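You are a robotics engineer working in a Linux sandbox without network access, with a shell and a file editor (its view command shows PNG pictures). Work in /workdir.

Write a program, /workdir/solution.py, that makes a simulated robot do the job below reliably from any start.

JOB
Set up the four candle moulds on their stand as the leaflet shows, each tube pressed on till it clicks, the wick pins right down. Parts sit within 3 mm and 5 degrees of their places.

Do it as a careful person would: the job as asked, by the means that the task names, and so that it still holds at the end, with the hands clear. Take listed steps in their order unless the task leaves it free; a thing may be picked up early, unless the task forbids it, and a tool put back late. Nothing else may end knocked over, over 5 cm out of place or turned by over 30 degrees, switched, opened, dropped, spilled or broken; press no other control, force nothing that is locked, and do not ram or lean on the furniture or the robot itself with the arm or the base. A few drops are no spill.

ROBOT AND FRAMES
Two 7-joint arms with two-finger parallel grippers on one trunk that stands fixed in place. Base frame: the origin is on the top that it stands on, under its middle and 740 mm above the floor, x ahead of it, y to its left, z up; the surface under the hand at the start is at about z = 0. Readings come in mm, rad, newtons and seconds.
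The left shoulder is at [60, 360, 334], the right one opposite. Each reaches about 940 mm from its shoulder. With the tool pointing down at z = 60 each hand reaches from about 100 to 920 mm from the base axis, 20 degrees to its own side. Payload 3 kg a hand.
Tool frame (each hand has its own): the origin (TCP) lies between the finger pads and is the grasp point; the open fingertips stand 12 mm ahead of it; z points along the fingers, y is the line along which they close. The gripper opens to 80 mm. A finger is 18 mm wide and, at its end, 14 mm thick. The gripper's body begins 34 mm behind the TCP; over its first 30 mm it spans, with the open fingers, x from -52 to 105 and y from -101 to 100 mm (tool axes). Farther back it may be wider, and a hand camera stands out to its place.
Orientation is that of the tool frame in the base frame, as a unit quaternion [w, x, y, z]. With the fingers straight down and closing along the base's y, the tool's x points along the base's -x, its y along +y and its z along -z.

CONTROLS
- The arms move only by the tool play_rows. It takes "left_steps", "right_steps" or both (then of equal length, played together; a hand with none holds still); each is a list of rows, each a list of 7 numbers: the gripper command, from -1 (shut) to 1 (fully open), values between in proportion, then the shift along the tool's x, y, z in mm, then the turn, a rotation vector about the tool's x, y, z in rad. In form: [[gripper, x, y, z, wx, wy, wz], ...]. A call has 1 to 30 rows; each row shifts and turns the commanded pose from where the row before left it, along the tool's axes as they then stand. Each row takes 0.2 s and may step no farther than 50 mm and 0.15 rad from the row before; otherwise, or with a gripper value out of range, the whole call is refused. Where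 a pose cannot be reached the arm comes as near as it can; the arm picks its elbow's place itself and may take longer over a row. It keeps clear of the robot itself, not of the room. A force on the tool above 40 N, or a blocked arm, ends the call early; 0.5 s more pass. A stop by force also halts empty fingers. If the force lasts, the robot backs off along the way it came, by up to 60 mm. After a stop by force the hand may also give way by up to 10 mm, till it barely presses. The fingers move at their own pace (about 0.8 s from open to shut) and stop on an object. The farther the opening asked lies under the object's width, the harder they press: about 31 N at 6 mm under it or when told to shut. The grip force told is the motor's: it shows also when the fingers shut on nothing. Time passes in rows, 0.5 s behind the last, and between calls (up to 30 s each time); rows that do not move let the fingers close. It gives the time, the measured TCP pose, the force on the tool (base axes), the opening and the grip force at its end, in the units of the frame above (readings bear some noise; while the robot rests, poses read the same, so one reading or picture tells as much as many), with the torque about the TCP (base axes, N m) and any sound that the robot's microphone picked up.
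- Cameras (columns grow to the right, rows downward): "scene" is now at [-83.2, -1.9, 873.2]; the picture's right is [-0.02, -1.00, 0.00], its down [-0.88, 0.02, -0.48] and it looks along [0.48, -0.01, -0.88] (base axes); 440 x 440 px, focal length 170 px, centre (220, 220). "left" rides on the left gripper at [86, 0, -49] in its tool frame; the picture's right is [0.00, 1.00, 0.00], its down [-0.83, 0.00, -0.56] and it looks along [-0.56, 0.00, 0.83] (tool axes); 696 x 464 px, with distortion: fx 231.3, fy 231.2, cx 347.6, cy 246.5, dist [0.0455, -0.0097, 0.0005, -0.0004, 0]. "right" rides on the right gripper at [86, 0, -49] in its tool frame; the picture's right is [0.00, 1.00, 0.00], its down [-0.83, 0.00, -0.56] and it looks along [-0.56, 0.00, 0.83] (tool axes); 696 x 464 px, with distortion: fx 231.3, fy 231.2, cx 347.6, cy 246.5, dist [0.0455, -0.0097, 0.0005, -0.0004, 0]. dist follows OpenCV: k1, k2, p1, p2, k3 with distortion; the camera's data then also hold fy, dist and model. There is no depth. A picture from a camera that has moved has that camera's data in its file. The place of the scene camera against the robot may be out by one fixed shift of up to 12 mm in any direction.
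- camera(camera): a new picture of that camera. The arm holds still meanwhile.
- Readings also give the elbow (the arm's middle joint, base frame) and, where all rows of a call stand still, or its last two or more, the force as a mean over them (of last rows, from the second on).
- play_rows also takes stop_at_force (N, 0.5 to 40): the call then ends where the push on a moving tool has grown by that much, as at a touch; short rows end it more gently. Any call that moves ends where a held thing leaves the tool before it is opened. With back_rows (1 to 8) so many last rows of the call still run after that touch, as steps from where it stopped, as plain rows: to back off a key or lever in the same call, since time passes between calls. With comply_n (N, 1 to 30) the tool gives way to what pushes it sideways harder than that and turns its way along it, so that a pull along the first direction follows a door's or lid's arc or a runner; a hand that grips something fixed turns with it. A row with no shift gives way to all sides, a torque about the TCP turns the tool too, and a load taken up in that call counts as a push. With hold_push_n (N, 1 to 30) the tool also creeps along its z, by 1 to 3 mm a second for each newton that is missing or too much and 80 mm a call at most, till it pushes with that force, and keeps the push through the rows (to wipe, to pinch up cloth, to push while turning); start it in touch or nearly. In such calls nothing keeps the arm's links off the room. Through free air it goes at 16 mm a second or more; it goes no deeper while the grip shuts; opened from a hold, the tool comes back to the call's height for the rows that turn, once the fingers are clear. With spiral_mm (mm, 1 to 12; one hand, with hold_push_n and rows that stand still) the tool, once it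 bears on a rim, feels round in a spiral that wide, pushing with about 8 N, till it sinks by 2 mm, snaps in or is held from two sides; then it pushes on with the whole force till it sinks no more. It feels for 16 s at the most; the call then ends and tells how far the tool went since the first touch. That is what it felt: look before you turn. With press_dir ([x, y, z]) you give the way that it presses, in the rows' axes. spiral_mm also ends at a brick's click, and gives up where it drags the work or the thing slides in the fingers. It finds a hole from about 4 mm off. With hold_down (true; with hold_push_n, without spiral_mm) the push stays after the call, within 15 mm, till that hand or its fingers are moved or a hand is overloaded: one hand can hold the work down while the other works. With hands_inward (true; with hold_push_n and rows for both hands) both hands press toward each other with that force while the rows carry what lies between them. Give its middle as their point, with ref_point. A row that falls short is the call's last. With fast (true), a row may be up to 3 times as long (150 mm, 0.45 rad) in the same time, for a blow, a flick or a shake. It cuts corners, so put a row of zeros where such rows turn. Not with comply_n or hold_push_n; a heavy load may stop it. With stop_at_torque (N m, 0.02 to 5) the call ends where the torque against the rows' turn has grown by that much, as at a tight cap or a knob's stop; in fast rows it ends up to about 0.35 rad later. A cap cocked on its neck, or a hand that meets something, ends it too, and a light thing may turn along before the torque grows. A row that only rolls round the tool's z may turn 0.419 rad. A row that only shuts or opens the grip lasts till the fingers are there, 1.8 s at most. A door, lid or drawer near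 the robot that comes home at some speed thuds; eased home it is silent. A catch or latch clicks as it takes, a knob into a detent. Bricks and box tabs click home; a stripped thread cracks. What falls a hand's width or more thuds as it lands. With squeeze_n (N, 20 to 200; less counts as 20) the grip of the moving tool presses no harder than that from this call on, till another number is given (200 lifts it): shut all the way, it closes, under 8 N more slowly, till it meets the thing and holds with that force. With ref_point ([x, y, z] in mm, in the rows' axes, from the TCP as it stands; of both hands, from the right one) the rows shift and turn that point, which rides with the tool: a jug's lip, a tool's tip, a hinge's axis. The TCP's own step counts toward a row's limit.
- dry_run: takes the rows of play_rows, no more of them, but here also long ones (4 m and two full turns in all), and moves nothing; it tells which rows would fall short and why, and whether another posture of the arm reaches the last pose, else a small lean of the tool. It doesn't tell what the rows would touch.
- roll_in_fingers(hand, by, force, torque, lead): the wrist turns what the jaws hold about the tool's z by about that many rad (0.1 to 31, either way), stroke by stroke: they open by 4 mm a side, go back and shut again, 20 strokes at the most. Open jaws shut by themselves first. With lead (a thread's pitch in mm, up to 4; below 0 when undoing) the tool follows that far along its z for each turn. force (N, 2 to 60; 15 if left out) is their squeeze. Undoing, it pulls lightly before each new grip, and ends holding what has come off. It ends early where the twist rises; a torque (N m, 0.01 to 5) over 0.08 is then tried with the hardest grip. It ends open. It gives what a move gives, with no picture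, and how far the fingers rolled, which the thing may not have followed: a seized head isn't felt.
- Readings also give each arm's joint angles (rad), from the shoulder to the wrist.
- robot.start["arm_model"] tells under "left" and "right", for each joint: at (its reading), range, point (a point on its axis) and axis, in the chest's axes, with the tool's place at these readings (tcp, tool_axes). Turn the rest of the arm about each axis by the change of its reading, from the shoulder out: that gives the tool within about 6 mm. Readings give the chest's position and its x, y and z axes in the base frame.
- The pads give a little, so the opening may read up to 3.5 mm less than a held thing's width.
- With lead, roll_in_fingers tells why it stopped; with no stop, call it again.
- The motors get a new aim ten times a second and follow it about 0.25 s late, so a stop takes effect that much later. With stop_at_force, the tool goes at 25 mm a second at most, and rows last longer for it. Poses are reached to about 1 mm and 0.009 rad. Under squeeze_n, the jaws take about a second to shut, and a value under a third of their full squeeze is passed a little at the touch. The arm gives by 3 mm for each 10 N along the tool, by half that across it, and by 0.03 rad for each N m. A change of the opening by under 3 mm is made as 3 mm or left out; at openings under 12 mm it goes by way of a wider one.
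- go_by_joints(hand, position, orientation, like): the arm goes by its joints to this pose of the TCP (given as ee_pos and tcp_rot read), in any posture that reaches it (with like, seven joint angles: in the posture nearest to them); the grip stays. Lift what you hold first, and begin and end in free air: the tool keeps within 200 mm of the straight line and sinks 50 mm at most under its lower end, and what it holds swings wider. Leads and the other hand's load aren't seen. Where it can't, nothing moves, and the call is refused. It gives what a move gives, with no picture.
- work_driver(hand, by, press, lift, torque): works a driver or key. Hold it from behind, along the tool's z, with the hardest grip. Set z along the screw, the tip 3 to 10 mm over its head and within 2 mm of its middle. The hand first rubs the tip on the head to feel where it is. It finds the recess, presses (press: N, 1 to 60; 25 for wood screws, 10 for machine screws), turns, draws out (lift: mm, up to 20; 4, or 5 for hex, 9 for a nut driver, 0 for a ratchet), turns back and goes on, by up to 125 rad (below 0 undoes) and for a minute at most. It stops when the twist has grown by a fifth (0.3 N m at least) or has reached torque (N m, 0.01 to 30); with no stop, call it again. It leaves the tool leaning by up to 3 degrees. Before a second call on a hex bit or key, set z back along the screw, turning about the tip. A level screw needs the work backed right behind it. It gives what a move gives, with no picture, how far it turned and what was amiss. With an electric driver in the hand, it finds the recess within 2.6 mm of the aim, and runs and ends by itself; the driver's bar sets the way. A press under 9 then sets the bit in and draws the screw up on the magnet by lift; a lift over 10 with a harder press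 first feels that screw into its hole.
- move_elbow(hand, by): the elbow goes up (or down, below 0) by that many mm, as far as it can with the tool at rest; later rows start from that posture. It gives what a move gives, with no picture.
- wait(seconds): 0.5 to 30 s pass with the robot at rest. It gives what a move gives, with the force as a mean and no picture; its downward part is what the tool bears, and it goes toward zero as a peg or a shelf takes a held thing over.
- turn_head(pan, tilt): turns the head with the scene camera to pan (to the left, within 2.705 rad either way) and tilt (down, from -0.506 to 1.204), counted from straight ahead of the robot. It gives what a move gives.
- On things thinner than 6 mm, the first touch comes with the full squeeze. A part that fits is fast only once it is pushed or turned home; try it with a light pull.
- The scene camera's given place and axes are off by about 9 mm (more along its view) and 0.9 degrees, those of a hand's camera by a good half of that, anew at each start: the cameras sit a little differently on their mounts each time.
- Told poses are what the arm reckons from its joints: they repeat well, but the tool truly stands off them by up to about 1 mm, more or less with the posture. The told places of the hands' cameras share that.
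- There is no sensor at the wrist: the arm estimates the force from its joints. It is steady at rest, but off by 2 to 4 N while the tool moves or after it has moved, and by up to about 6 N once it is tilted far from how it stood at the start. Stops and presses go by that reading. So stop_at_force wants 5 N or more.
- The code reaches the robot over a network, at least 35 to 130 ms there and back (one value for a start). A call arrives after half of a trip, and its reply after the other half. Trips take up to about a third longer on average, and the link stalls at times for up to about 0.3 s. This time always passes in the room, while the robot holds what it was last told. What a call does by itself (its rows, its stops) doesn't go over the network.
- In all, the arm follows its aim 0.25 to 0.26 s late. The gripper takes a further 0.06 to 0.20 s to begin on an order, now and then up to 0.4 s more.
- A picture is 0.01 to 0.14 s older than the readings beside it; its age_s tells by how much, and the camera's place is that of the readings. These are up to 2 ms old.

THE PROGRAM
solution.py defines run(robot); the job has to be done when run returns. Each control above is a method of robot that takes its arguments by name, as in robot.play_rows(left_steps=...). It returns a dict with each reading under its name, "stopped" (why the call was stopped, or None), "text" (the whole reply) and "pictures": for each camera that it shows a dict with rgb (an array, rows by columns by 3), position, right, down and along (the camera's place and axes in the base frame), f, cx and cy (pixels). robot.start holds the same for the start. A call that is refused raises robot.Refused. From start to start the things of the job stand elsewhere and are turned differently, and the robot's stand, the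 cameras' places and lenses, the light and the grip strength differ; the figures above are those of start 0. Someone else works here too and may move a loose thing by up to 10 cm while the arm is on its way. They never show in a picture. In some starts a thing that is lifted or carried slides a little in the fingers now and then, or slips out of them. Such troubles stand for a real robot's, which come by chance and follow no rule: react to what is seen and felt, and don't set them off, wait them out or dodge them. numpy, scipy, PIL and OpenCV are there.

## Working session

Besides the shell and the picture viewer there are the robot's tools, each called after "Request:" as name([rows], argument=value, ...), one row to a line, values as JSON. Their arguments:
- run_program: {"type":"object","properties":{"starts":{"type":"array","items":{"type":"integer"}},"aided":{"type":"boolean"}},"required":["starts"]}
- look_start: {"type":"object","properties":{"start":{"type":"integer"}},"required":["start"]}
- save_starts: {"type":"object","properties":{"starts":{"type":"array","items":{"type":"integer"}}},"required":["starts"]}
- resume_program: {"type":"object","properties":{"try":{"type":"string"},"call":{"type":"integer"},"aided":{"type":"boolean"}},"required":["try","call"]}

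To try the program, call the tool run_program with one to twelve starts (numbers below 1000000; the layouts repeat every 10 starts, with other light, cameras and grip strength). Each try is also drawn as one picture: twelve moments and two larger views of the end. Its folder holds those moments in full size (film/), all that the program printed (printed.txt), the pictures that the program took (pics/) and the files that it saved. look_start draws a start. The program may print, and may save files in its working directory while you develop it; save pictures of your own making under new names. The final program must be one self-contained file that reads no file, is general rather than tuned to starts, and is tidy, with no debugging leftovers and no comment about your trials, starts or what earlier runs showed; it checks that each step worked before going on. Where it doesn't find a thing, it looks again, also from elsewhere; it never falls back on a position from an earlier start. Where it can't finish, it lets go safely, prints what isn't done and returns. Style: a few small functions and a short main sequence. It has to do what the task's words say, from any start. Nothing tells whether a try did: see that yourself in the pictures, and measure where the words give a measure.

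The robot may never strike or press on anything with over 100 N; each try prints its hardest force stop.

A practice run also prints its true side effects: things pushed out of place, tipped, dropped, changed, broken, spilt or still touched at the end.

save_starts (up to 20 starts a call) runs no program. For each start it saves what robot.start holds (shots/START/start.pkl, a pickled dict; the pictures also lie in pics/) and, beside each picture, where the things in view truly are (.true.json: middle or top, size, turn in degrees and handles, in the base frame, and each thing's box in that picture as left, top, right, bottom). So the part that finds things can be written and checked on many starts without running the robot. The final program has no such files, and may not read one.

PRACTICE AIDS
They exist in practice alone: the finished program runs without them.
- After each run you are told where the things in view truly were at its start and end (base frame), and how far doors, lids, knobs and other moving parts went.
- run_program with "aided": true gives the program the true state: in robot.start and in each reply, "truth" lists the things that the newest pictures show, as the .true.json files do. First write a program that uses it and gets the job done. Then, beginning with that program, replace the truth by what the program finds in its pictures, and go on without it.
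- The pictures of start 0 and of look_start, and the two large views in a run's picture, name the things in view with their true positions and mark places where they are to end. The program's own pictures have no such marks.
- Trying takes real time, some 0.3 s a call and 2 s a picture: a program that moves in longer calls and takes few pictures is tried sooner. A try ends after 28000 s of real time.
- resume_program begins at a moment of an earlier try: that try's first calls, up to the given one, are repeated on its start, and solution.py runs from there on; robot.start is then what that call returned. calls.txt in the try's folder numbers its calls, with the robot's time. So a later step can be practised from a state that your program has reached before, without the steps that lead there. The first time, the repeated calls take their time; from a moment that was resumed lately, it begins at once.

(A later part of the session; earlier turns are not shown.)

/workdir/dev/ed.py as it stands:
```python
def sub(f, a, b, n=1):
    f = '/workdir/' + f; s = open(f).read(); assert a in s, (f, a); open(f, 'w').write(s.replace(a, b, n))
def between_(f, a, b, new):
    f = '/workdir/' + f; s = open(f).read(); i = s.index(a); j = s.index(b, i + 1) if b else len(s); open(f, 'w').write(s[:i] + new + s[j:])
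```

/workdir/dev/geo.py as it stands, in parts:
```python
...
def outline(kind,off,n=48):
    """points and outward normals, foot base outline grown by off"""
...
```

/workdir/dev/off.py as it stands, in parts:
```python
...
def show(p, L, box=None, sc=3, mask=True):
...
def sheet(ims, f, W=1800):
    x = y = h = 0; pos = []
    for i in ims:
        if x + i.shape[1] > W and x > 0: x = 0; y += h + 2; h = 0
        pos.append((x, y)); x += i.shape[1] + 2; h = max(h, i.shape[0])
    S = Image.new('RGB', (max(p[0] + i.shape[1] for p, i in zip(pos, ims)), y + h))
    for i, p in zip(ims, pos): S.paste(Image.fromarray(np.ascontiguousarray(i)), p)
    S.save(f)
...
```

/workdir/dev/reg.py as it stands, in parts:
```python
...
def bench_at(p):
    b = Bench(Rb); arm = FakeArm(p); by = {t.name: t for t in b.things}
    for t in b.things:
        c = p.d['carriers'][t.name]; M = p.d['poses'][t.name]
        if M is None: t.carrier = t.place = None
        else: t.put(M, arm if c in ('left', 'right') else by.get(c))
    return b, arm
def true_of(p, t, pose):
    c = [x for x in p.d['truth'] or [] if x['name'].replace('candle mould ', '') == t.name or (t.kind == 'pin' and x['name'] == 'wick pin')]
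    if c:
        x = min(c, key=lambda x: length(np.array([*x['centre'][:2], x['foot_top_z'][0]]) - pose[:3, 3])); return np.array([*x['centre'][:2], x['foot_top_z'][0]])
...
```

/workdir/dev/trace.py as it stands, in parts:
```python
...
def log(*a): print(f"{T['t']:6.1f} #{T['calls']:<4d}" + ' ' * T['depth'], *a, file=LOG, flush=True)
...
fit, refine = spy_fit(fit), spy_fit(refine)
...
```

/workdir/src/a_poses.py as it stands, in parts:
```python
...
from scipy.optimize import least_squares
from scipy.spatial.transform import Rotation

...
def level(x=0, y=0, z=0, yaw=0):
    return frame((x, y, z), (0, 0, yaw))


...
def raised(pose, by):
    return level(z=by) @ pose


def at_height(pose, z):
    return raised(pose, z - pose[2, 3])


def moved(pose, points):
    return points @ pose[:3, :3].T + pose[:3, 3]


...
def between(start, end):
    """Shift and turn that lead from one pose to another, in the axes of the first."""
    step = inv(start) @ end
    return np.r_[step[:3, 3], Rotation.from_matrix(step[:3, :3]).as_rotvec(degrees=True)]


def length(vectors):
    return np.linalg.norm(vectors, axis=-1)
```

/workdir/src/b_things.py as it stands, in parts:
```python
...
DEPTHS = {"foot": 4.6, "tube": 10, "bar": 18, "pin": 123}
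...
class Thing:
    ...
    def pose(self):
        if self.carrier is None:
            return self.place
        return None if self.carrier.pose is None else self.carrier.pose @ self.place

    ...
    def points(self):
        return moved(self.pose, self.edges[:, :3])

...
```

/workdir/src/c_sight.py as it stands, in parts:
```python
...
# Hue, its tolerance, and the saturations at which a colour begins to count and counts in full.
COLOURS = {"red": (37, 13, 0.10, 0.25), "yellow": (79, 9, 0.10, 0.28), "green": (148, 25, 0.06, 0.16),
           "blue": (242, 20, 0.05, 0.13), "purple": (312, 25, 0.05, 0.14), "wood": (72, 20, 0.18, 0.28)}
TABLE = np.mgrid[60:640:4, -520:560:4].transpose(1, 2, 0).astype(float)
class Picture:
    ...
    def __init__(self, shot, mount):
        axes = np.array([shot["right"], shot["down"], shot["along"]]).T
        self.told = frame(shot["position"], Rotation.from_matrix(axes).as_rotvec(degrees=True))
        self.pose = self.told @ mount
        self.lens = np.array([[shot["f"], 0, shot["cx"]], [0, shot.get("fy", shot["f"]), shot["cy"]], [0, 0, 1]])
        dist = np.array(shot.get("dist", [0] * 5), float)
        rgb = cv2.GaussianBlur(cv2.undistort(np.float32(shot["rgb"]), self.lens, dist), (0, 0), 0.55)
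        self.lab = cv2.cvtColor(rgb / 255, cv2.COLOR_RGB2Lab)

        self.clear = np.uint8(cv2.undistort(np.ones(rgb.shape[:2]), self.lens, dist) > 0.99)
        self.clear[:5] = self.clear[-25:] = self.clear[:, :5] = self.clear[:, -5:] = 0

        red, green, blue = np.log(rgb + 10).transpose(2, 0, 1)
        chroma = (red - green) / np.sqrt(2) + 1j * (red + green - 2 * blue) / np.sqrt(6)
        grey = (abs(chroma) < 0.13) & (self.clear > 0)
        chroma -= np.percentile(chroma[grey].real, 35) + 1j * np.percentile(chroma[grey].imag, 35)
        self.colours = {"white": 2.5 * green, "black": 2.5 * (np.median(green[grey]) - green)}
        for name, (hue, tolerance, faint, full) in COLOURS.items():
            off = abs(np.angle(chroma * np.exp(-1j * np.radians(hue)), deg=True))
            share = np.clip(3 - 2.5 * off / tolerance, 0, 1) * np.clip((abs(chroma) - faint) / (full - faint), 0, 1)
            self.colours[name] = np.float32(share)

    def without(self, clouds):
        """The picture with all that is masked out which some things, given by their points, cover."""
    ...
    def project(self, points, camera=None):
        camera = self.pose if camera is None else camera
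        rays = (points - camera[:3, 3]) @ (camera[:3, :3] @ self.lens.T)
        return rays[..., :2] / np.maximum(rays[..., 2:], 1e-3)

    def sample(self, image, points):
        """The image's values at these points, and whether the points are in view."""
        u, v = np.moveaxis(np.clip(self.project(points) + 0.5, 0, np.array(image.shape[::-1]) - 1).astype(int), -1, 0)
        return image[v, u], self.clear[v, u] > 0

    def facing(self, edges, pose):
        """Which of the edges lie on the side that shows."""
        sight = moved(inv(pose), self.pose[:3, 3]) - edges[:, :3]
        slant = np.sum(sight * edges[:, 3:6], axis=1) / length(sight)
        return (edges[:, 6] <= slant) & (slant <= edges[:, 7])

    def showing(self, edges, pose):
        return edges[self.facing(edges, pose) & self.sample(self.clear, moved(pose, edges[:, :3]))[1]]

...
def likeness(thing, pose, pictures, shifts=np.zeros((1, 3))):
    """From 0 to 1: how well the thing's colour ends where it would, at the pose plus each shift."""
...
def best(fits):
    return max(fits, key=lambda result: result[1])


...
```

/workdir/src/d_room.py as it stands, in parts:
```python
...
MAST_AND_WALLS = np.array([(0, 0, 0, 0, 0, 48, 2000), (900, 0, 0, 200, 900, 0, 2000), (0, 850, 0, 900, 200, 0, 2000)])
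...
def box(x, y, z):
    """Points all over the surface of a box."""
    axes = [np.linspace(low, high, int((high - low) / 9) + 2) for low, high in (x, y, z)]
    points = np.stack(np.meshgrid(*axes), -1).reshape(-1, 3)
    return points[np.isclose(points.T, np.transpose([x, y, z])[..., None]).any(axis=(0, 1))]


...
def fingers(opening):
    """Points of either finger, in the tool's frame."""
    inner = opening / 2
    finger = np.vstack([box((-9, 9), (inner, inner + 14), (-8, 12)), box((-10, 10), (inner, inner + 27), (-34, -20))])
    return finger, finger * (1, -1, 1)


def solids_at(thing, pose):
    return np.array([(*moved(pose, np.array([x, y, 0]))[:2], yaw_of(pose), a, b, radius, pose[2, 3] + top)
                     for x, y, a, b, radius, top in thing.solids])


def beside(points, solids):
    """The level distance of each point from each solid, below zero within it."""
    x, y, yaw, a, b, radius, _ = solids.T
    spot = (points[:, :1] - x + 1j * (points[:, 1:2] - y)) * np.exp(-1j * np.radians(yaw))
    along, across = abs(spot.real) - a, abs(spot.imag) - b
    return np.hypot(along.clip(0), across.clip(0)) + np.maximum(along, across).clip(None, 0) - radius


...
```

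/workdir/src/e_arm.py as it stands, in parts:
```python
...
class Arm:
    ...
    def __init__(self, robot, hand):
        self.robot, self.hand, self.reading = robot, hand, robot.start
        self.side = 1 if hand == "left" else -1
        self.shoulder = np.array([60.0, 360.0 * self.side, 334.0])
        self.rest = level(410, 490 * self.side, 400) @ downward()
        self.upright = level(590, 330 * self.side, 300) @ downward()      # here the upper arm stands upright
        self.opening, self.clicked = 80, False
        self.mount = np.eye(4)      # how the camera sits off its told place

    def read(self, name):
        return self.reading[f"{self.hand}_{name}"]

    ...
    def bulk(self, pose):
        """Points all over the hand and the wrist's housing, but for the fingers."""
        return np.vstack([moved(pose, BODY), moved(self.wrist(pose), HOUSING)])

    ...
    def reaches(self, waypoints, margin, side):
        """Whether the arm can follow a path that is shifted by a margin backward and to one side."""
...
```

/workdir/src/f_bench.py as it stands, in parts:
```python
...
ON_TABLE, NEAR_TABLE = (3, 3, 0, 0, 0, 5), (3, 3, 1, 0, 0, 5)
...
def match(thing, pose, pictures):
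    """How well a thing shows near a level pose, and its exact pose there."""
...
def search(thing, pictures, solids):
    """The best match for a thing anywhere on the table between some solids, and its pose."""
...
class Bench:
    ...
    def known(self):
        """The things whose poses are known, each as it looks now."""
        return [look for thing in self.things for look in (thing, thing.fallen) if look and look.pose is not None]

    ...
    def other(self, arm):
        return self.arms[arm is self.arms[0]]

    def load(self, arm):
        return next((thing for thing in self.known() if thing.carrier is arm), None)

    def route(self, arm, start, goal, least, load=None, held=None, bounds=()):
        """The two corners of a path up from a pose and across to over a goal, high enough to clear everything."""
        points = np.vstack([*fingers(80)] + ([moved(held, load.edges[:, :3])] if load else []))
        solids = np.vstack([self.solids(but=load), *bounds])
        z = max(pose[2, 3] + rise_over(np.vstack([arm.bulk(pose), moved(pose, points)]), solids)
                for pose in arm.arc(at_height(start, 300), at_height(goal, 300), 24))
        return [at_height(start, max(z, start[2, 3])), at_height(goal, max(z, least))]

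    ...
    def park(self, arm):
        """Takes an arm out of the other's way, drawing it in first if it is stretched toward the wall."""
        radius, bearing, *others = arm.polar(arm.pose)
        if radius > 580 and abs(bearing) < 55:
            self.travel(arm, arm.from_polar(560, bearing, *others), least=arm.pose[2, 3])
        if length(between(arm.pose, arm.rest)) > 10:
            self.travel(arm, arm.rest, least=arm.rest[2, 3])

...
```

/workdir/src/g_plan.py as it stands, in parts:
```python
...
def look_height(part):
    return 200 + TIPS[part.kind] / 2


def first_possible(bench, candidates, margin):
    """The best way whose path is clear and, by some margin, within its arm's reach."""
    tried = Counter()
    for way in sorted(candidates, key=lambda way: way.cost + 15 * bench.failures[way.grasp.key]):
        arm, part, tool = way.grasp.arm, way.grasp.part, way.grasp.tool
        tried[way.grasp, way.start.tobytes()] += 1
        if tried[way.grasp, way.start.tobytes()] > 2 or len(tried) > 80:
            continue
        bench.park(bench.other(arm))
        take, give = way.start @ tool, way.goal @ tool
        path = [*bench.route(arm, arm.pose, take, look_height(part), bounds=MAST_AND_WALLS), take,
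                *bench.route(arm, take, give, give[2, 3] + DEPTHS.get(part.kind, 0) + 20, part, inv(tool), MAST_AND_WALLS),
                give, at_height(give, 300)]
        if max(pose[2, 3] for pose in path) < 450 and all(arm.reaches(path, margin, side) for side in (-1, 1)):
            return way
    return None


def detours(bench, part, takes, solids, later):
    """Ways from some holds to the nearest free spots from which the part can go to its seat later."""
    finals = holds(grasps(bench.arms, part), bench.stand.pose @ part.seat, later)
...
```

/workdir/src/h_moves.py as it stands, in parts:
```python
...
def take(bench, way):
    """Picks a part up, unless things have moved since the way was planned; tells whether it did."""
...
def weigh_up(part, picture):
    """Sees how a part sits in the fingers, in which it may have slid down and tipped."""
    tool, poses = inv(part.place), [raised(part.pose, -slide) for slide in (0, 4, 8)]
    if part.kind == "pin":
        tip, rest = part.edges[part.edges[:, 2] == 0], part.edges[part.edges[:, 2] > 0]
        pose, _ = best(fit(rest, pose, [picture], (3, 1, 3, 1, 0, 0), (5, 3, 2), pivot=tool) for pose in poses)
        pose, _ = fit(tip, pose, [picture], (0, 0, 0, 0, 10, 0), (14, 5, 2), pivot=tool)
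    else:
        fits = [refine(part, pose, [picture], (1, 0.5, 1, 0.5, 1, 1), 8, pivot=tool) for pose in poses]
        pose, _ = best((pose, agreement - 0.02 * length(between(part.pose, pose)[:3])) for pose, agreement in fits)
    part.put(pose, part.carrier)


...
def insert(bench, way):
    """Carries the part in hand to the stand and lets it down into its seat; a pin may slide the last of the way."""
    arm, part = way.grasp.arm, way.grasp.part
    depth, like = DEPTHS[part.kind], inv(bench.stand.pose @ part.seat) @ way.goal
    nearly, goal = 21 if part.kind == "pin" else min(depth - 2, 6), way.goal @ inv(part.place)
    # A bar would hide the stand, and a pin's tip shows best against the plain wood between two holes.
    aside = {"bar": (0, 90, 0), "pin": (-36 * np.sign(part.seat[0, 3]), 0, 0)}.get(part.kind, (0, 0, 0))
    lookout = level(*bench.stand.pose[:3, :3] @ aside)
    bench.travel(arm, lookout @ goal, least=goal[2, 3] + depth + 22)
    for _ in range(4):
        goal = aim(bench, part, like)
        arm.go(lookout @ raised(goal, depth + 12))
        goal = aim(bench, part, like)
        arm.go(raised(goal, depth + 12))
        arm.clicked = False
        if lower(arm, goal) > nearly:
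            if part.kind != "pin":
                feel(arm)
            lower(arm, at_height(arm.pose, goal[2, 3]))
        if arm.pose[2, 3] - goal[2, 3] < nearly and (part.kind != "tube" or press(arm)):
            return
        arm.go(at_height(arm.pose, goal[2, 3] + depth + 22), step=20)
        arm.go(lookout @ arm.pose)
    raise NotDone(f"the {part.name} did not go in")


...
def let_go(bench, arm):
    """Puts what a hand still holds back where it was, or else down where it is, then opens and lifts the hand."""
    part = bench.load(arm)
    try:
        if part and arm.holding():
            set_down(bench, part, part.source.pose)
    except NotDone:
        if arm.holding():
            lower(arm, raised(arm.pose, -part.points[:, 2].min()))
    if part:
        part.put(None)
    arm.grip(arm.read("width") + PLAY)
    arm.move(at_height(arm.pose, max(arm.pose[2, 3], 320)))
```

```bash
cd /workdir; sed -n '/carry_out  <round tube/,$p' runs/038_start143/log.txt | grep -v "survey $" | cut -c1-220 | head -50
```

```text
 488.4 #475  carry_out  <round tube left cost 25 lean -20 shift 0 askew -0 [ 226.9 -276.1   73.4]@1.7 -> [284.6 111.6 100.2]@-54.4>
 490.6 #476   grip left 62.22 => 61.90
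 501.1 #483   fit46 match round tube [ 1.7 -0.1 -0.1  0.   0.   0. ] agree 0.93 [ 225.3 -275.5   -0.1]@166.7 ([226.0, -276.0, 40.0], -111.0, 0, 0.0)
 502.7 #485   fit47 match round tube [-0.2 -0.6  0.1  0.   0.   0. ] agree 0.96 [ 225.6 -275.     0.1]@166.7 ([226.0, -276.0, 40.0], -111.0, 0, 0.0)
 507.5 #488   grip left 0 => 47.60
 509.4 #489   deliver  <round tube left cost 25 lean -20 shift 0 askew -0 [ 226.9 -276.1   73.4]@1.7 -> [284.6 111.6 100.2]@-54.4>
 514.2 #493    fit48 weigh [-4.5  0.  -0.   0.1  2.4  0.1] [282.5 115.4  58.5]@-54.4 ([284.0, 115.0], 39.0, -178.0, 2)
 514.2 #493    fit48 locate_stand stand [-0.5 -0.3 -0.3  0.  -0.  -0.1] agree 0.74 [294.6   4.5  -0.3]@-84.5 ([295.0, 4.0, 70.0], -84.0, 0, 0.0)
 515.2 #495    fit49 weigh [-5.4  0.6 -0.5  0.3  2.5  0.2] [281.1 116.3  48. ]@-54.2 ([284.0, 112.0], 29.0, -177.0, 2)
 515.2 #495    fit49 locate_stand stand [ 0.   0.1 -0.3  0.  -0.   0.2] agree 0.80 [294.7   4.5  -0.3]@-84.3 ([295.0, 4.0, 70.0], -84.0, 0, 0.0)
 517.4 #497     ~ [286.3, 109.1, 119.4] [-2.9, 1.7, 3.5] 45.8 stopped in row 3 (left hand): touch
 517.4 #497    lower => 18.48
 534.6 #498    ~ [286.5, 109.4, 118.9] [-2.0, -0.1, 11.2] 45.8 the left tool went since the first touch: [0.1, 0.5, -0.4]
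 535.6 #499     ~ [286.0, 110.1, 117.9] [-1.3, -0.1, 2.1] 45.8 heard: snap stopped in row 2 (left hand): touch
 535.6 #499    lower => 16.98
 537.2 #502    fit50 weigh [-4.2  0.1 -0.7 -0.1  1.7 -0.1] [281.8 116.8  58.6]@-54.7 ([284.0, 113.0], 43.0, -178.0, 0)
 537.2 #502    fit50 locate_stand stand [-0.  -0.   0.   0.  -0.  -0.4] agree 0.84 [294.7   4.5   0. ]@-84.7 ([295.0, 4.0, 70.0], -84.0, 0, 0.0)
 538.3 #504    fit51 weigh [ 0.1 -0.4 -0.  -0.2 -0.1 -0. ] [283.9 112.2  49.1]@-54.7 ([286.0, 109.0], 33.0, -178.0, 2)
 538.3 #504    fit51 locate_stand stand [-0.1  0.2 -0.2 -0.  -0.   0.4] agree 0.81 [294.9   4.6  -0.2]@-84.3 ([295.0, 4.0, 70.0], -84.0, 0, 0.0)
 540.4 #506     ~ [287.8, 107.1, 122.6] [-2.4, 2.1, 3.8] 45.8 stopped in row 2 (left hand): touch
 540.4 #506    lower => 20.70
 557.4 #507    ~ [282.3, 104.9, 123.2] [1.2, 0.8, 9.3] 45.8 the left tool went since the first touch: [-5.8, -2.1, 0.5]
 558.4 #508     ~ [280.5, 104.9, 123.1] [-2.1, 0.8, 3.0] 45.8 stopped in row 2 (left hand): touch
 558.4 #508    lower => 21.20
 560.0 #511    fit52 weigh [ 1.8 -0.3 -4.5 -0.2 -1.2 -0.1] [277.4 108.9  54.2]@-55.1 ([279.0, 107.0], 43.0, -178.0, 2)
 560.0 #511    fit52 locate_stand stand [-0.   0.2 -0.2  0.  -0.  -0. ] agree 0.76 [295.    4.7  -0.2]@-84.4 ([295.0, 4.0, 70.0], -84.0, 0, 0.0)
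 561.1 #513    fit53 weigh [ 2.1  0.2 -8.1 -0.1 -0.9 -0.2] [287.  110.2  40.7]@-54.3 ([287.0, 109.0], 37.0, -177.0, 1)
 561.1 #513    fit53 locate_stand stand [ 0.  -0.2 -0.4 -0.  -0.   0. ] agree 0.86 [294.8   4.6  -0.4]@-84.3 ([295.0, 4.0, 70.0], -84.0, 0, 0.0)
 563.8 #515     ~ [286.9, 107.5, 117.8] [-1.9, 0.8, 3.9] 45.8 stopped in row 6 (left hand): touch
 563.8 #515    lower => 3.61
 570.2 #523    press => False
 571.9 #526    fit54 weigh [ 0.5  0.2 -2.7  0.1  0.6  0. ] [285.3 112.2  55.2]@-54.3 ([285.0, 111.0], 55.0, -177.0, 1)
 571.9 #526    fit54 locate_stand stand [-0.1  0.1  0.1  0.  -0.  -0.4] agree 0.86 [294.9   4.7   0.1]@-84.7 ([295.0, 4.0, 70.0], -84.0, 0, 0.0)
 573.0 #528    fit55 weigh [ 0.1 -0.4  0.2 -0.1 -0.  -0. ] [284.6 111.6  48.7]@-55.0 ([285.0, 111.0], 48.0, -178.0, 0)
 573.0 #528    fit55 locate_stand stand [ 0.3 -0.1 -0.   0.  -0.   0.3] agree 0.79 [294.8   4.4  -0. ]@-84.4 ([295.0, 4.0, 70.0], -84.0, 0, 0.0)
 575.9 #530     ~ [285.7, 108.6, 117.6] [-3.0, 0.1, 1.4] 45.8 stopped in row 6 (left hand): touch
 575.9 #530    lower => 0.56
 583.0 #539    press => False
 585.0 #541   RAISED in deliver NotDone('the round tube did not go in')
 585.0 #541  withdraw 
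 590.8 #546   fit56 weigh [-0.5  0.2 -0.5  0.   0.2 -0. ] [ 226.2 -275.3   51.2]@2.1 ([227.0, -276.0], 51.0, -121.0, 0)
 592.8 #548    ~ [229.4, -275.7, 106.3] [-2.5, -0.5, 3.6] 45.8 stopped in row 2 (left hand): touch
 592.8 #548   lower => 15.71
 595.5 #550    ~ [229.3, -275.8, 106.3] [-2.2, 0.7, 5.5] 45.8 stopped in row 2 (left hand): touch
 595.5 #550   lower => 15.61
 596.5 #551   grip left 59.80 => 59.80
 599.2 #553   grip right 53.90 => 53.90
 729.1 #652  RAISED in survey NotDone('the round tube was not found')
 729.1 #652  withdraw 
 733.4 #653   grip left 73.80 => 73.80
```

```bash
cd /workdir; sed -n '/carry_out  <hexagonal tube/,$p' runs/038_start142/log.txt | grep -v "grip .* [1-9].* =>\|survey $\|locate_stand" | cut -c1-220 | head -24
```

```text
 345.1 #349  carry_out  <hexagonal tube left cost 20 lean -0 shift 0 askew -0 [ 295.6 -222.3   71. ]@-155.9 -> [309.1 -12.7  97.8]@-86.8>
 357.5 #358   fit41 match hexagonal tube [ 0.8 -0.2 -0.   0.   0.   0.3] agree 0.87 [ 296.4 -222.2   -0. ]@24.4 ([296.0, -221.0, 40.0], -96.0, 0, 0.0)
 359.4 #360   fit42 match hexagonal tube [ 0.1  0.3  0.1  0.   0.  -0.1] agree 0.99 [ 296.4 -221.8    0.1]@24.3 ([296.0, -221.0, 40.0], -96.0, 0, 0.0)
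 364.2 #363   grip left 0 => 43.80
 365.4 #364   deliver  <hexagonal tube left cost 20 lean -0 shift 0 askew -0 [ 295.6 -222.3   71. ]@-155.9 -> [309.1 -12.7  97.8]@-86.8>
 366.6 #365    LOSS 2.4 s after grip at [296.2, -221.3, 70.7] truth [('hexagonal tube', [228.0, -148.0, 28.0], 87)]
 366.6 #365    ~ [296.5, -220.7, 225.5] [0.6, 0.1, -0.3] 22.8 stopped in row 3 (left hand): the held thing left the tool
 366.6 #365    GO FAILED left [ 296.2 -221.2  225.8]@-155.8 [ 0.5 -0.3  0.3 -0.4  0.2 -0. ] [0.709, 0.393, 0.518, 1.883, -0.244, 0.922, -1.375] [0.6, 0.1, -0.3] []
 366.6 #365   RAISED in deliver NotDone('a part slipped out of the left hand')
 366.6 #365  withdraw 
 447.2 #430   FOUND fallen hexagonal tube's band [ 239.7 -178.7    0. ]@109.1 None [('0.07', 'hexag', 'None'), ('0.83', 'falle', 'None'), ('0.25', 'hexag', 'stand')]
 447.2 #434  carry_out  <oval tube right cost 23 lean -10 shift 0 askew -0 [ 371.5 -270.    72.4]@-61.2 -> [313.1 -84.6  99.2]@93.2>
 456.6 #441   fit53 match oval tube [-0.1  0.4 -0.3  0.   0.   0.1] agree 0.94 [ 371.9 -269.7   -0.3]@-61.1 ([372.0, -269.0, 40.0], -61.0, 0, 0.0)
 457.9 #443   fit54 match oval tube [ 0.5  0.1 -0.   0.   0.  -0.1] agree 0.98 [ 372.2 -270.2   -0. ]@-61.2 ([372.0, -269.0, 40.0], -61.0, 0, 0.0)
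 462.2 #446   grip right 0 => 37.50
 463.4 #447   deliver  <oval tube right cost 23 lean -10 shift 0 askew -0 [ 371.5 -270.    72.4]@-61.2 -> [313.1 -84.6  99.2]@93.2>
 469.6 #451    fit55 weigh [-1.9  0.4 -0.9  0.1  0.1  0. ] [312.1 -86.5 154.5]@93.4 ([312.0, -86.0], 155.0, 94.0, 0)
 471.0 #453    fit56 weigh [-1.  -0.1  0.5  0.   0.2  0.2] [314.3 -85.6  50.1]@93.4 ([314.0, -84.0], 50.0, 94.0, 0)
 473.7 #455     ~ [313.2, -82.0, 100.1] [0.4, 1.3, 0.8] 37.5 heard: snap stopped in row 6 (right hand): touch
 473.7 #455    lower => 0.47
 474.4 #456    press => True
 476.3 #458  withdraw 
 551.2 #523  withdraw 
 622.6 #583  withdraw 
```

```bash
cd /workdir; cat > /tmp/t.py <<'EOF'
exec(open('/workdir/dev/reg.py').read().split("if __name__")[0])
p = load(glob.glob('runs/038_start148/p020*')[0]); b, arm = bench_at(p); t = b.feet[2]
s, q = match(t, t.pose, [p]); e, ag = refine(t, t.pose, [p], NEAR_TABLE)
print(p.name, s, ag, between(t.pose, q), likeness(t, t.pose, [p]), len(p.showing(t.edges, t.pose)), p.sample(p.clear, t.points)[1].mean())
c = p.project(t.points.mean(0)).astype(int); box = (c[0] - 70, c[1] - 60, c[0] + 70, c[1] + 60)
ims = [show(p, [], box=(0, 0, 696, 464), sc=0.8), show(p, [(t.edges, t.pose)], box=box, sc=3), np.dstack([np.uint8(255 * cv2.resize(p.colours['green'][box[1]:box[3], box[0]:box[2]], None, fx=3, fy=3))[::-1, ::-1]] * 3)]
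sheet(ims, 'v/a.png', 1500)
p = load(glob.glob('runs/038_start143/p048*')[0]); b, arm = bench_at(p); t = b.tubes[0]; tool = inv(t.place)
for sl in range(0, 25, 4):
    q, ag = refine(t, raised(t.pose, -sl), [p], (1, 0.5, 1, 0.5, 1, 1), 8, pivot=tool); print(sl, between(t.pose, q), f'{ag:.2f}')
EOF
python /tmp/t.py; cat dev/t6.py
```

```text
p020_left_take.pkl 0.3174593835359528 0.5892857142857143 [-3.82 -5.4   0.    0.    0.    1.71] [0.09] 56 1.0
exec(open('/workdir/dev/off.py').read())
class Rb: start = {}
B = pickle.load(open('dev/layouts.pkl', 'rb'))
def desc(w):
    G = w.grasp; g = between(downward(), level(yaw=-yaw_of(G.tool)) @ G.tool)
    return f'{G.part.name[:3]}{G.part.kind[0]} {G.arm.hand[0]} {w.cost:.0f} l{-g[4]:.0f}' + (f' s{G.tool[0,3]:.0f}' if G.part.kind == 'bar' else '') + (f' ASIDE y{yaw_of(G.tool):.0f} {w.goal[:2,3]} {yaw_of(w.goal):.0f}' if w.aside else '')
Arm.pose = property(lambda s: s.rest); Arm.reaches = lambda *a: True; Bench.park = lambda *a: 0
for s in map(int, sys.argv[1:]):
    b = Bench(Rb); t0 = time.time()
    for t in b.things[:-4]: t.put(B[s][t.name])
    out = []
    for part in b.feet + [None] + b.tubes + [b.bar] + b.pins:
        if part is None:
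            w = plan(b, b.bar, b.tubes)
            if w and w.aside: out.append(desc(w)); b.bar.put(w.goal)
            continue
        for _ in range(3):
            w = plan(b, part); out.append(desc(w) if w else f'**{part.name} none**')
            if not w or not w.aside: break
            part.put(w.goal)
        part.put(b.stand.pose @ part.seat, b.stand)
    print(s, ' | '.join(out), round(time.time() - t0))Traceback (most recent call last):
  File "/tmp/t.py", line 8, in <module>
    p = load(glob.glob('runs/038_start143/p048*')[0]); b, arm = bench_at(p); t = b.tubes[0]; tool = inv(t.place)
  File "<string>", line 9, in load
  File "<string>", line 441, in fingers
TypeError: 'tuple' object is not callable
```

View /workdir/v/a.png

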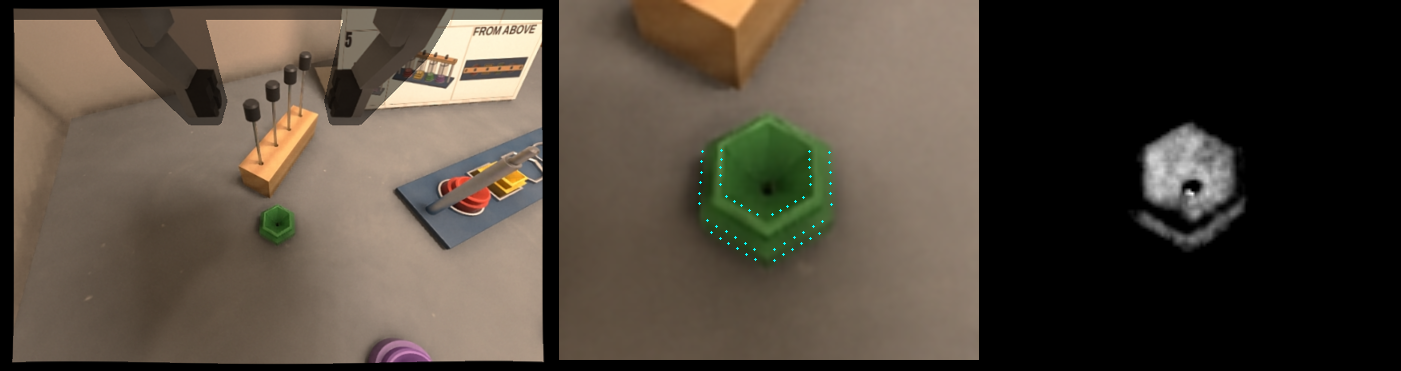

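```bash
cd /workdir; cat > /tmp/t.py <<'EOF'
exec(open('/workdir/dev/reg.py').read().split("if __name__")[0])
p = load(glob.glob('runs/038_start143/p048*')[0]); b, arm = bench_at(p); t = b.tubes[0]; tool = inv(t.place)
for sl in range(0, 25, 4):
    q, ag = refine(t, raised(t.pose, -sl), [p], (1, 0.5, 1, 0.5, 1, 1), 8, pivot=tool); print(sl, between(t.pose, q), f'{ag:.2f}')
import re
out = []
for f in glob.glob('runs/0[23]*/log.txt'):
    name = ''
    for l in open(f):
        if 'deliver  <' in l: name = l.split('<')[1].split(' cost')[0]; first = 1
        m = re.search(r'weigh \[(.*?)\] \[(.*?)\]@\S+ \(\[.*?\], (\S+),', l)
        if m:
            d = np.array(m[1].split(), float); z = float(m[2].split()[2]); tz = float(m[3])
            if abs(d[2]) > 3 or abs(z - tz) > 3: out.append(f"{f.split('/')[1]} {l.split()[2]} {name} dz {d[2]} err {z - tz:.1f}")
print('\n'.join(sorted(out)[-45:]))
EOF
python /tmp/t.py
```

```text
0 [-4.54  0.05 -0.05  0.13  2.39  0.09] 0.19
4 [-6.25  1.13 -4.83  0.46  2.52  0.32] 0.19
8 [-5.38  1.25 -9.    0.57  1.85  0.39] 0.27
12 [ -4.26   1.47 -13.16   0.67   1.4    0.46] 0.32
16 [ -3.5    1.18 -15.7    0.75   1.56   0.53] 0.31
20 [ -2.35   1.38 -19.97   0.73   0.47   0.51] 0.54
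24 [ -1.22   1.48 -24.14   0.71  -0.33   0.49] 0.41
020_start107 fit94  dz 0.8 err -5.1
020_start107 fit95  dz 0.7 err -5.4
020_start107 fit96  dz 0.2 err -5.5
020_start107 fit97  dz -0.3 err -4.9
020_start107 fit98  dz 0.3 err -5.3
020_start107 fit99  dz -1.4 err -5.4
020_start108 fit37  dz -3.6 err 0.3
020_start108 fit42  dz -9.3 err -9.2
021_start100 fit14 hexagonal foot left dz -3.7 err 0.0
023_start8 fit28 square mould's pin left dz 1.9 err 3.4
023_start8 fit29 square mould's pin left dz -0.6 err 3.3
023_start8 fit30 square mould's pin left dz 0.4 err 3.4
023_start8 fit31 square mould's pin left dz -0.3 err 3.2
024_start110 fit17 square foot right dz -4.4 err -0.7
024_start110 fit22 hexagonal foot left dz -4.0 err 0.9
024_start110 fit54 wick bar left dz -6.2 err 7.7
024_start111 fit52 wick bar right dz -2.6 err 8.4
024_start112 fit13 round foot right dz -0.4 err 3.4
024_start113 fit25 square foot right dz 1.7 err 5.4
024_start113 fit26 square foot right dz -1.2 err 5.1
024_start113 fit27 square foot right dz 1.4 err 6.5
024_start113 fit28 square foot right dz -1.2 err 4.9
024_start113 fit45 wick bar right dz 4.7 err 4.7
024_start114 fit55 wick bar right dz -3.2 err -1.4
024_start117 fit21 square foot right dz -0.4 err 3.7
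024_start117 fit22 square foot right dz 1.8 err 3.5
024_start117 fit23 square foot right dz -1.5 err 4.0
024_start117 fit57 wick bar right dz -0.7 err 4.7
024_start118 fit52 wick bar left dz 4.8 err 4.2
026_start121 fit27 oval foot left dz -1.2 err 3.5
026_start126 fit27 oval foot right dz -9.4 err -9.1
031_start1 fit50 square foot left dz -4.9 err -4.4
031_start5 fit47 square foot right dz -3.6 err -3.7
034_start130 fit17 square foot right dz -6.1 err -0.2
034_start136 fit33 oval foot right dz -4.8 err 0.4
034_start137 fit17 square foot right dz -0.2 err 47.3
034_start137 fit88 oval mould's pin left dz -4.4 err 0.6
038_start143 fit48 round tube left dz -0.0 err 19.5
038_start143 fit49 round tube left dz -0.5 err 19.0
038_start143 fit50 round tube left dz -0.7 err 15.6
038_start143 fit51 round tube left dz -0.0 err 16.1
038_start143 fit52 round tube left dz -4.5 err 11.2
038_start143 fit53 round tube left dz -8.1 err 3.7
038_start145 fit57 wick bar left dz -4.5 err 12.3
038_start147 fit75 oval mould's pin left dz -3.6 err -1.3
```

```bash
cd /workdir; cat > dev/hues.py <<'EOF'
exec(open('/workdir/dev/reg.py').read().split("if __name__")[0])
S = defaultdict(list)
for f in sorted(sum((glob.glob(f'runs/{g}/p*take.pkl') for g in sys.argv[1:]), [])):
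    try: p = load(f); b, arm = bench_at(p)
    except Exception: continue
    rgb = cv2.cvtColor(p.lab, cv2.COLOR_Lab2RGB) * 255
    r, g, bl = np.log(rgb + 10).transpose(2, 0, 1); ch = (r - g) / np.sqrt(2) + 1j * (r + g - 2 * bl) / np.sqrt(6)
    grey = (abs(ch) < 0.13) & (p.clear > 0); w = np.percentile(ch[grey].real, 35) + 1j * np.percentile(ch[grey].imag, 35); ch -= w
    t = min((t for t in b.things if t.pose is not None and not t.carrier and t.kind not in ('stand', 'leaflet')), key=lambda t: beside(arm.pose[None, :2, 3], solids_at(t, t.pose)).min())
    tr = true_of(p, t, t.pose)
    if tr is None or length(tr[:2] - t.pose[:2, 3]) > 4: continue
    o = t.outline[p.facing(t.outline, t.pose)]
    pts = moved(t.pose, o[:, :3] - 4 * o[:, 3:6]); v, ok = p.sample(ch, pts)
    if ok.sum() < 8: continue
    v = v[ok]; m = np.median(v.real) + 1j * np.median(v.imag); sc, q = match(t, t.pose, [p])
    S[t.colour, t.kind].append(((np.angle(m, deg=True)) % 360, abs(m), likeness(t, q, [p])[0], sc, grey.mean(), f.split('/')[1][-3:] + ':' + p.name[1:4]))
for k, v in sorted(S.items()):
    a = np.array([x[:5] for x in v]); print(k, len(v), 'hue', np.percentile(a[:, 0], [0, 3, 50, 97, 100]).round(), 'sat', np.percentile(a[:, 1], [0, 3, 50]), 'score', np.percentile(a[:, 3], [0, 3, 50]), min(v, key=lambda x: x[3])[5], 'grey', a[:, 4].min().round(2))
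print(COLOURS)
EOF
time python dev/hues.py '024_*' '026_*' '034_*' '038_*'
```

```text
('green', 'foot') 83 hue [114. 117. 142. 150. 152.] sat [0.25 0.35 0.41] score [0.23 0.33 0.95] 148:031 grey 0.03
('green', 'tube') 69 hue [ 89. 100. 123. 139. 145.] sat [0.02 0.02 0.07] score [0.74 0.78 0.97] 127:057 grey 0.27
('purple', 'foot') 149 hue [307. 309. 319. 327. 330.] sat [0.19 0.21 0.29] score [0.54 0.85 0.97] 138:025 grey 0.06
('purple', 'tube') 87 hue [  0.   1. 322. 355. 360.] sat [0.01 0.02 0.05] score [0.69 0.8  0.95] 110:043 grey 0.29
('red', 'foot') 80 hue [36. 38. 41. 43. 44.] sat [0.5  0.6  0.76] score [0.76 0.82 0.94] 112:010 grey 0.21
('red', 'tube') 54 hue [35. 35. 42. 56. 58.] sat [0.01 0.02 0.08] score [0.19 0.49 0.92] 146:037 grey 0.23
('wood', 'bar') 100 hue [63. 63. 66. 68. 70.] sat [0.38 0.38 0.41] score [0.82 0.85 0.92] 112:073 grey 0.17
('wood', 'block') 264 hue [63. 64. 66. 68. 71.] sat [0.32 0.35 0.38] score [0.75 0.85 0.98] 146:060 grey 0.17
('yellow', 'foot') 105 hue [72. 75. 79. 81. 81.] sat [0.46 0.55 0.94] score [0.86 0.88 0.96] 147:015 grey 0.13
('yellow', 'tube') 72 hue [60. 65. 71. 78. 79.] sat [0.05 0.05 0.2 ] score [0.61 0.71 0.96] 125:041 grey 0.3
{'red': (37, 13, 0.1, 0.25), 'yellow': (79, 9, 0.1, 0.28), 'green': (148, 25, 0.06, 0.16), 'blue': (242, 20, 0.05, 0.13), 'purple': (312, 25, 0.05, 0.14), 'wood': (72, 20, 0.18, 0.28)}
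real	2m44.303s
user	2m22.679s
sys	0m11.995s
```

```bash
cd /workdir; cat > dev/wb.py <<'EOF'
exec(open('/workdir/dev/reg.py').read().split("if __name__")[0])
R = []; names = []
fs = sorted(sum((glob.glob(f'runs/{g}/p0[0-7]*.pkl') for g in sys.argv[1:]), []))[::3]
for f in fs:
    try: p = load(f)
    except Exception: continue
    if p.d['poses']['stand'] is None: continue
    b, arm = bench_at(p)
    rgb = cv2.cvtColor(p.lab, cv2.COLOR_Lab2RGB) * 255
    r, g, bl = np.log(rgb + 10).transpose(2, 0, 1); ch = (r - g) / np.sqrt(2) + 1j * (r + g - 2 * bl) / np.sqrt(6)
    q = p.without(t.points for t in b.known()); pts = np.insert(TABLE.reshape(-1, 2)[::3], 2, 0, axis=1); pts = pts[length(pts[:, :2] - arm.pose[:2, 3]) < 150]
    v, ok = q.sample(ch, pts)
    if ok.sum() < 100: continue
    v = v[ok]; true = np.median(v.real) + 1j * np.median(v.imag); c = ch[p.clear > 0][::7]
    def est(centre, rad, pc): 
        k = c[abs(c - centre) < rad]; return np.percentile(k.real, pc) + 1j * np.percentile(k.imag, pc)
    R.append([true, est(0, .13, 35), est(0, .25, 35), est(.05 + .05j, .2, 35), est(est(.05 + .05j, .2, 50), .1, 35), est(est(.05 + .05j, .2, 35), .1, 50)]); names.append(f[5:])
R = np.array(R); print(len(R), 'true re', np.percentile(R[:, 0].real, [0, 2, 50, 98, 100]), 'im', np.percentile(R[:, 0].imag, [0, 2, 50, 98, 100]))
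for k in range(1, R.shape[1]):
    e = R[:, k] - R[:, 0]; print(k, 'mean', np.round(e.mean(), 3), (np.percentile(abs(e), [50, 90, 98, 100]) * 100), names[abs(e).argmax()])
EOF
time python dev/wb.py '026_*' '034_*' '038_*'
```

```text
676 true re [-0.07 -0.06  0.03  0.08  0.1 ] im [-0.06 -0.04  0.07  0.13  0.17]
1 mean (-0.007-0.015j) [ 1.3   3.05  5.69 25.54] 038_start148/p020_left_take.pkl
2 mean (-0.005-0.01j) [1.04 2.39 3.51 7.3 ] 038_start146/p036_left_take.pkl
3 mean (-0.004-0.009j) [0.95 2.27 3.26 6.73] 038_start146/p036_left_take.pkl
4 mean (-0.004-0.008j) [0.91 2.26 3.08 4.43] 026_start123/p024_left_take.pkl
5 mean (0.001+0.001j) [0.64 1.97 3.54 5.81] 034_start136/p032_right_take.pkl
real	1m7.037s
user	1m3.451s
sys	0m4.282s
```

```bash
cd /workdir; python dev/t6.py 0 1 2 3 4 5 6 7 8 9 > /tmp/before.txt &
sleep 3; cat > /tmp/e.py <<'EOF'
exec(open('/workdir/dev/ed.py').read())
sub('src/c_sight.py', '''grey = (abs(chroma) < 0.13) & (self.clear > 0)''', '''grey = (abs(chroma - 0.05 - 0.05j) < 0.2) & (self.clear > 0)''')
sub('src/c_sight.py', '''"green": (148, 25,''', '''"green": (145, 28,''')
sub('src/h_moves.py', '''    tool, poses = inv(part.place), [raised(part.pose, -slide) for slide in (0, 4, 8)]
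''', '''    tool, slides = inv(part.place), range(0, 21 if part.kind == "tube" else 9, 4)
    poses = [raised(part.pose, -slide) for slide in slides]
''')
sub('src/h_moves.py', '''        pose, _ = best((pose, agreement - 0.02 * length(between(part.pose, pose)[:3])) for pose, agreement in fits)
''', '''        pose, _ = best((pose, agreement - min(0.02 * length(between(part.pose, pose)[:3]), 0.2))
                       for pose, agreement in fits)
''')
sub('src/h_moves.py', '''        if arm.pose[2, 3] - goal[2, 3] < nearly and (part''', '''        if (arm.clicked or arm.pose[2, 3] - goal[2, 3] < nearly) and (part''')
sub('src/a_poses.py', '''from scipy.spatial.transform''', '''from scipy.spatial import KDTree
from scipy.spatial.transform''')
sub('src/e_arm.py', '''        self.opening, self.clicked = 80, False
''', '''        self.parked = KDTree(np.vstack([self.bulk(self.rest), moved(self.rest, np.vstack(fingers(80)))]))
        self.opening, self.clicked = 80, False
''')
sub('src/g_plan.py', '''        bench.park(bench.other(arm))
        take, give = way.start @ tool, way.goal @ tool
        path = [*bench.route(arm, arm.pose, take, look_height(part), bounds=MAST_AND_WALLS), take,
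                *bench.route(arm, take, give, give[2, 3] + DEPTHS.get(part.kind, 0) + 20, part, inv(tool), MAST_AND_WALLS),
                give, at_height(give, 300)]
        if max(pose[2, 3] for pose in path) < 450 and all(arm.reaches(path, margin, side) for side in (-1, 1)):
            return way
''', '''        take, give = way.start @ tool, way.goal @ tool
        over_goal = give[2, 3] + DEPTHS.get(part.kind, 0) + 20
        path = [*bench.route(arm, arm.pose, take, look_height(part), bounds=MAST_AND_WALLS), take,
                *bench.route(arm, take, give, over_goal, part, inv(tool), MAST_AND_WALLS), give, at_height(give, 300)]
        passing = np.vstack([arm.bulk(pose) for pose in (*path, at_height(take, 300))])
        if max(pose[2, 3] for pose in path) > 450 or bench.other(arm).parked.query(passing)[0].min() < 20:
            continue
        bench.park(bench.other(arm))
        if all(arm.reaches(path, margin, side) for side in (-1, 1)):
            return way
''')
sub('src/h_moves.py', '''max(arm.pose[2, 3], 320)''', '''max(arm.pose[2, 3], 300)''')
EOF
python /tmp/e.py; python dev/t6.py 0 1 2 3 4 5 6 7 8 9 > /tmp/after.txt; wait; python - <<'EOF'
for a, b in zip(open('/tmp/before.txt'), open('/tmp/after.txt')):
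    A, B = a.split(' | '), b.split(' | '); print(a[0], [x for x in A if x not in B], '->', [x for x in B if x not in A])
EOF
```

```text
0 ['squf r 40 l10', 'ovap l 26 l-0 29\n'] -> ['squf r 74 l-0 ASIDE y-15 [360. 280.] -135', 'squf r 21 l-0', 'ovap l 26 l-0 47\n']
1 ['ovap l 24 l-0 16\n'] -> ['ovap l 24 l-0 19\n']
2 ['ovaf r 94 l10 ASIDE y90 [320. 360.] 45', 'ovaf l 51 l20', 'ovap l 25 l-0 28\n'] -> ['ovaf l 99 l-45 ASIDE y-0 [320. 440.] -0', 'ovaf l 49 l20', 'ovap l 25 l-0 19\n']
3 ['ovaf r 80 l10 ASIDE y90 [320. 280.] -0', 'ovap l 25 l-0 48\n'] -> ['ovaf l 94 l-30 ASIDE y90 [320. 440.] -135', 'ovap l 25 l-0 54\n']
4 ['ovap l 25 l-0 35\n'] -> ['ovap l 25 l-0 36\n']
5 ['ovaf r 97 l-30 ASIDE y90 [400.  80.] 45', 'wicb r 87 l-10 s80 ASIDE y-0 [280. 440.] -90', 'rout l 25 l-10', 'wicb r 29 l10 s-40', 'ovap l 24 l-0 56\n'] -> ['ovaf l 103 l-45 ASIDE y-0 [400.  80.] -135', 'wicb l 100 l-10 s-40 ASIDE y-0 [360. 400.] -90', 'rout l 26 l-20', 'wicb l 29 l-20 s40', 'ovap l 24 l-0 63\n']
6 ['hexf r 29 l-0', 'ovap l 28 l-0 36\n'] -> ['hexf r 42 l20', 'ovap l 28 l-0 37\n']
7 ['rout l 33 l-20', 'ovap l 25 l-0 23\n'] -> ['rout l 35 l-30', 'ovap l 25 l-0 27\n']
8 ['squf r 22 l-0', 'ovaf r 116 l20 ASIDE y90 [280. 440.] -0', 'ovaf l 59 l20', 'rout l 27 l-20', 'squt l 21 l-10', 'ovap l 25 l-0 69\n'] -> ['squf l 35 l-30', 'ovaf l 117 l-45 ASIDE y90 [280. 440.] -135', 'ovaf l 58 l20', 'rout l 30 l-20', 'squt r 21 l-10', 'ovap l 25 l-0 77\n']
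9 ['rout l 29 l-20', 'ovap l 25 l-0 35\n'] -> ['rout l 32 l20', 'ovap l 25 l-0 37\n']
```

```bash
cd /workdir; ls runs/038_start148/film | head -20; python -c "
from PIL import Image
import glob
f=sorted(glob.glob('runs/038_start148/film/*'))
a=[Image.open(x).convert('RGB') for x in (f[6],f[-1])]; print(a[0].size)
h=420; a=[i.resize((int(i.width*h/i.height),h)) for i in a]
S=Image.new('RGB',(sum(i.width for i in a),h)); x=0
for i in a: S.paste(i,(x,0)); x+=i.width
S.save('v/a.png')"
```

```text
00_0s.png
01_25s.png
02_58s.png
03_79s.png
04_110s.png
05_154s.png
06_192s.png
07_264s.png
08_327s.png
09_406s.png
10_555s.png
11_614s.png
(640, 400)
```

View /workdir/v/a.png

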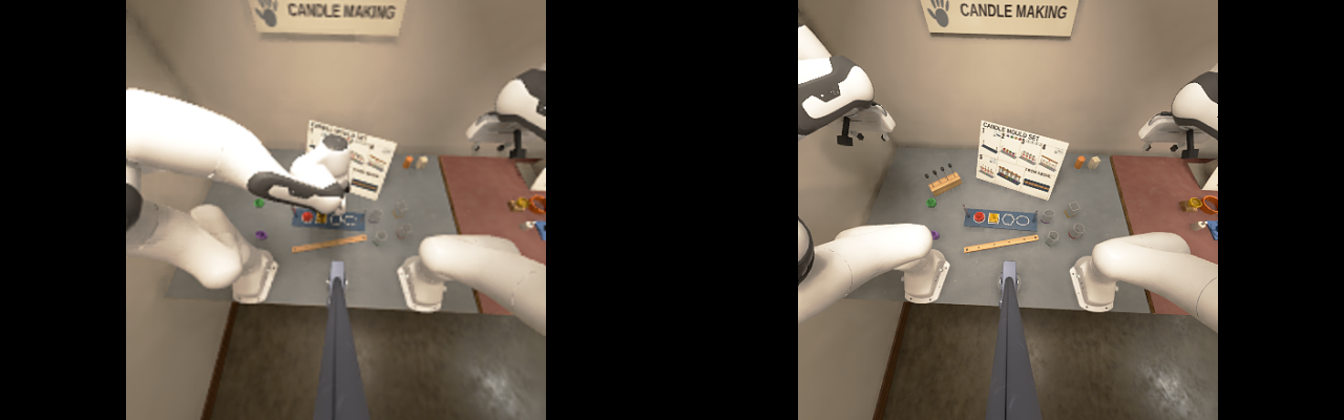

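```bash
cd /workdir; cat > /tmp/e.py <<'EOF'
exec(open('/workdir/dev/ed.py').read())
sub('src/e_arm.py', '''level(410, 490 * self.side, 400)''', '''level(410, 490 * self.side, 540)''')
sub('src/g_plan.py', '''for pose in path) > 450 or''', '''for pose in path) > 600 or''')
EOF
python /tmp/e.py; (python dev/t6.py 0 1 2 3 4 > /tmp/a1.txt &  python dev/t6.py 5 6 7 8 9 > /tmp/a2.txt; wait); cat /tmp/a1.txt /tmp/a2.txt > /tmp/after.txt; python - <<'EOF'
for a, b in zip(open('/tmp/before.txt'), open('/tmp/after.txt')):
    A, B = a.split(' | ')[:-1], b.split(' | ')[:-1]; print(a[0], [x for x in A if x not in B], '->', [x for x in B if x not in A])
EOF
```

```text
0 [] -> []
1 [] -> []
2 [] -> []
3 [] -> []
4 [] -> []
5 [] -> []
6 [] -> []
7 [] -> []
8 [] -> []
9 [] -> []
```

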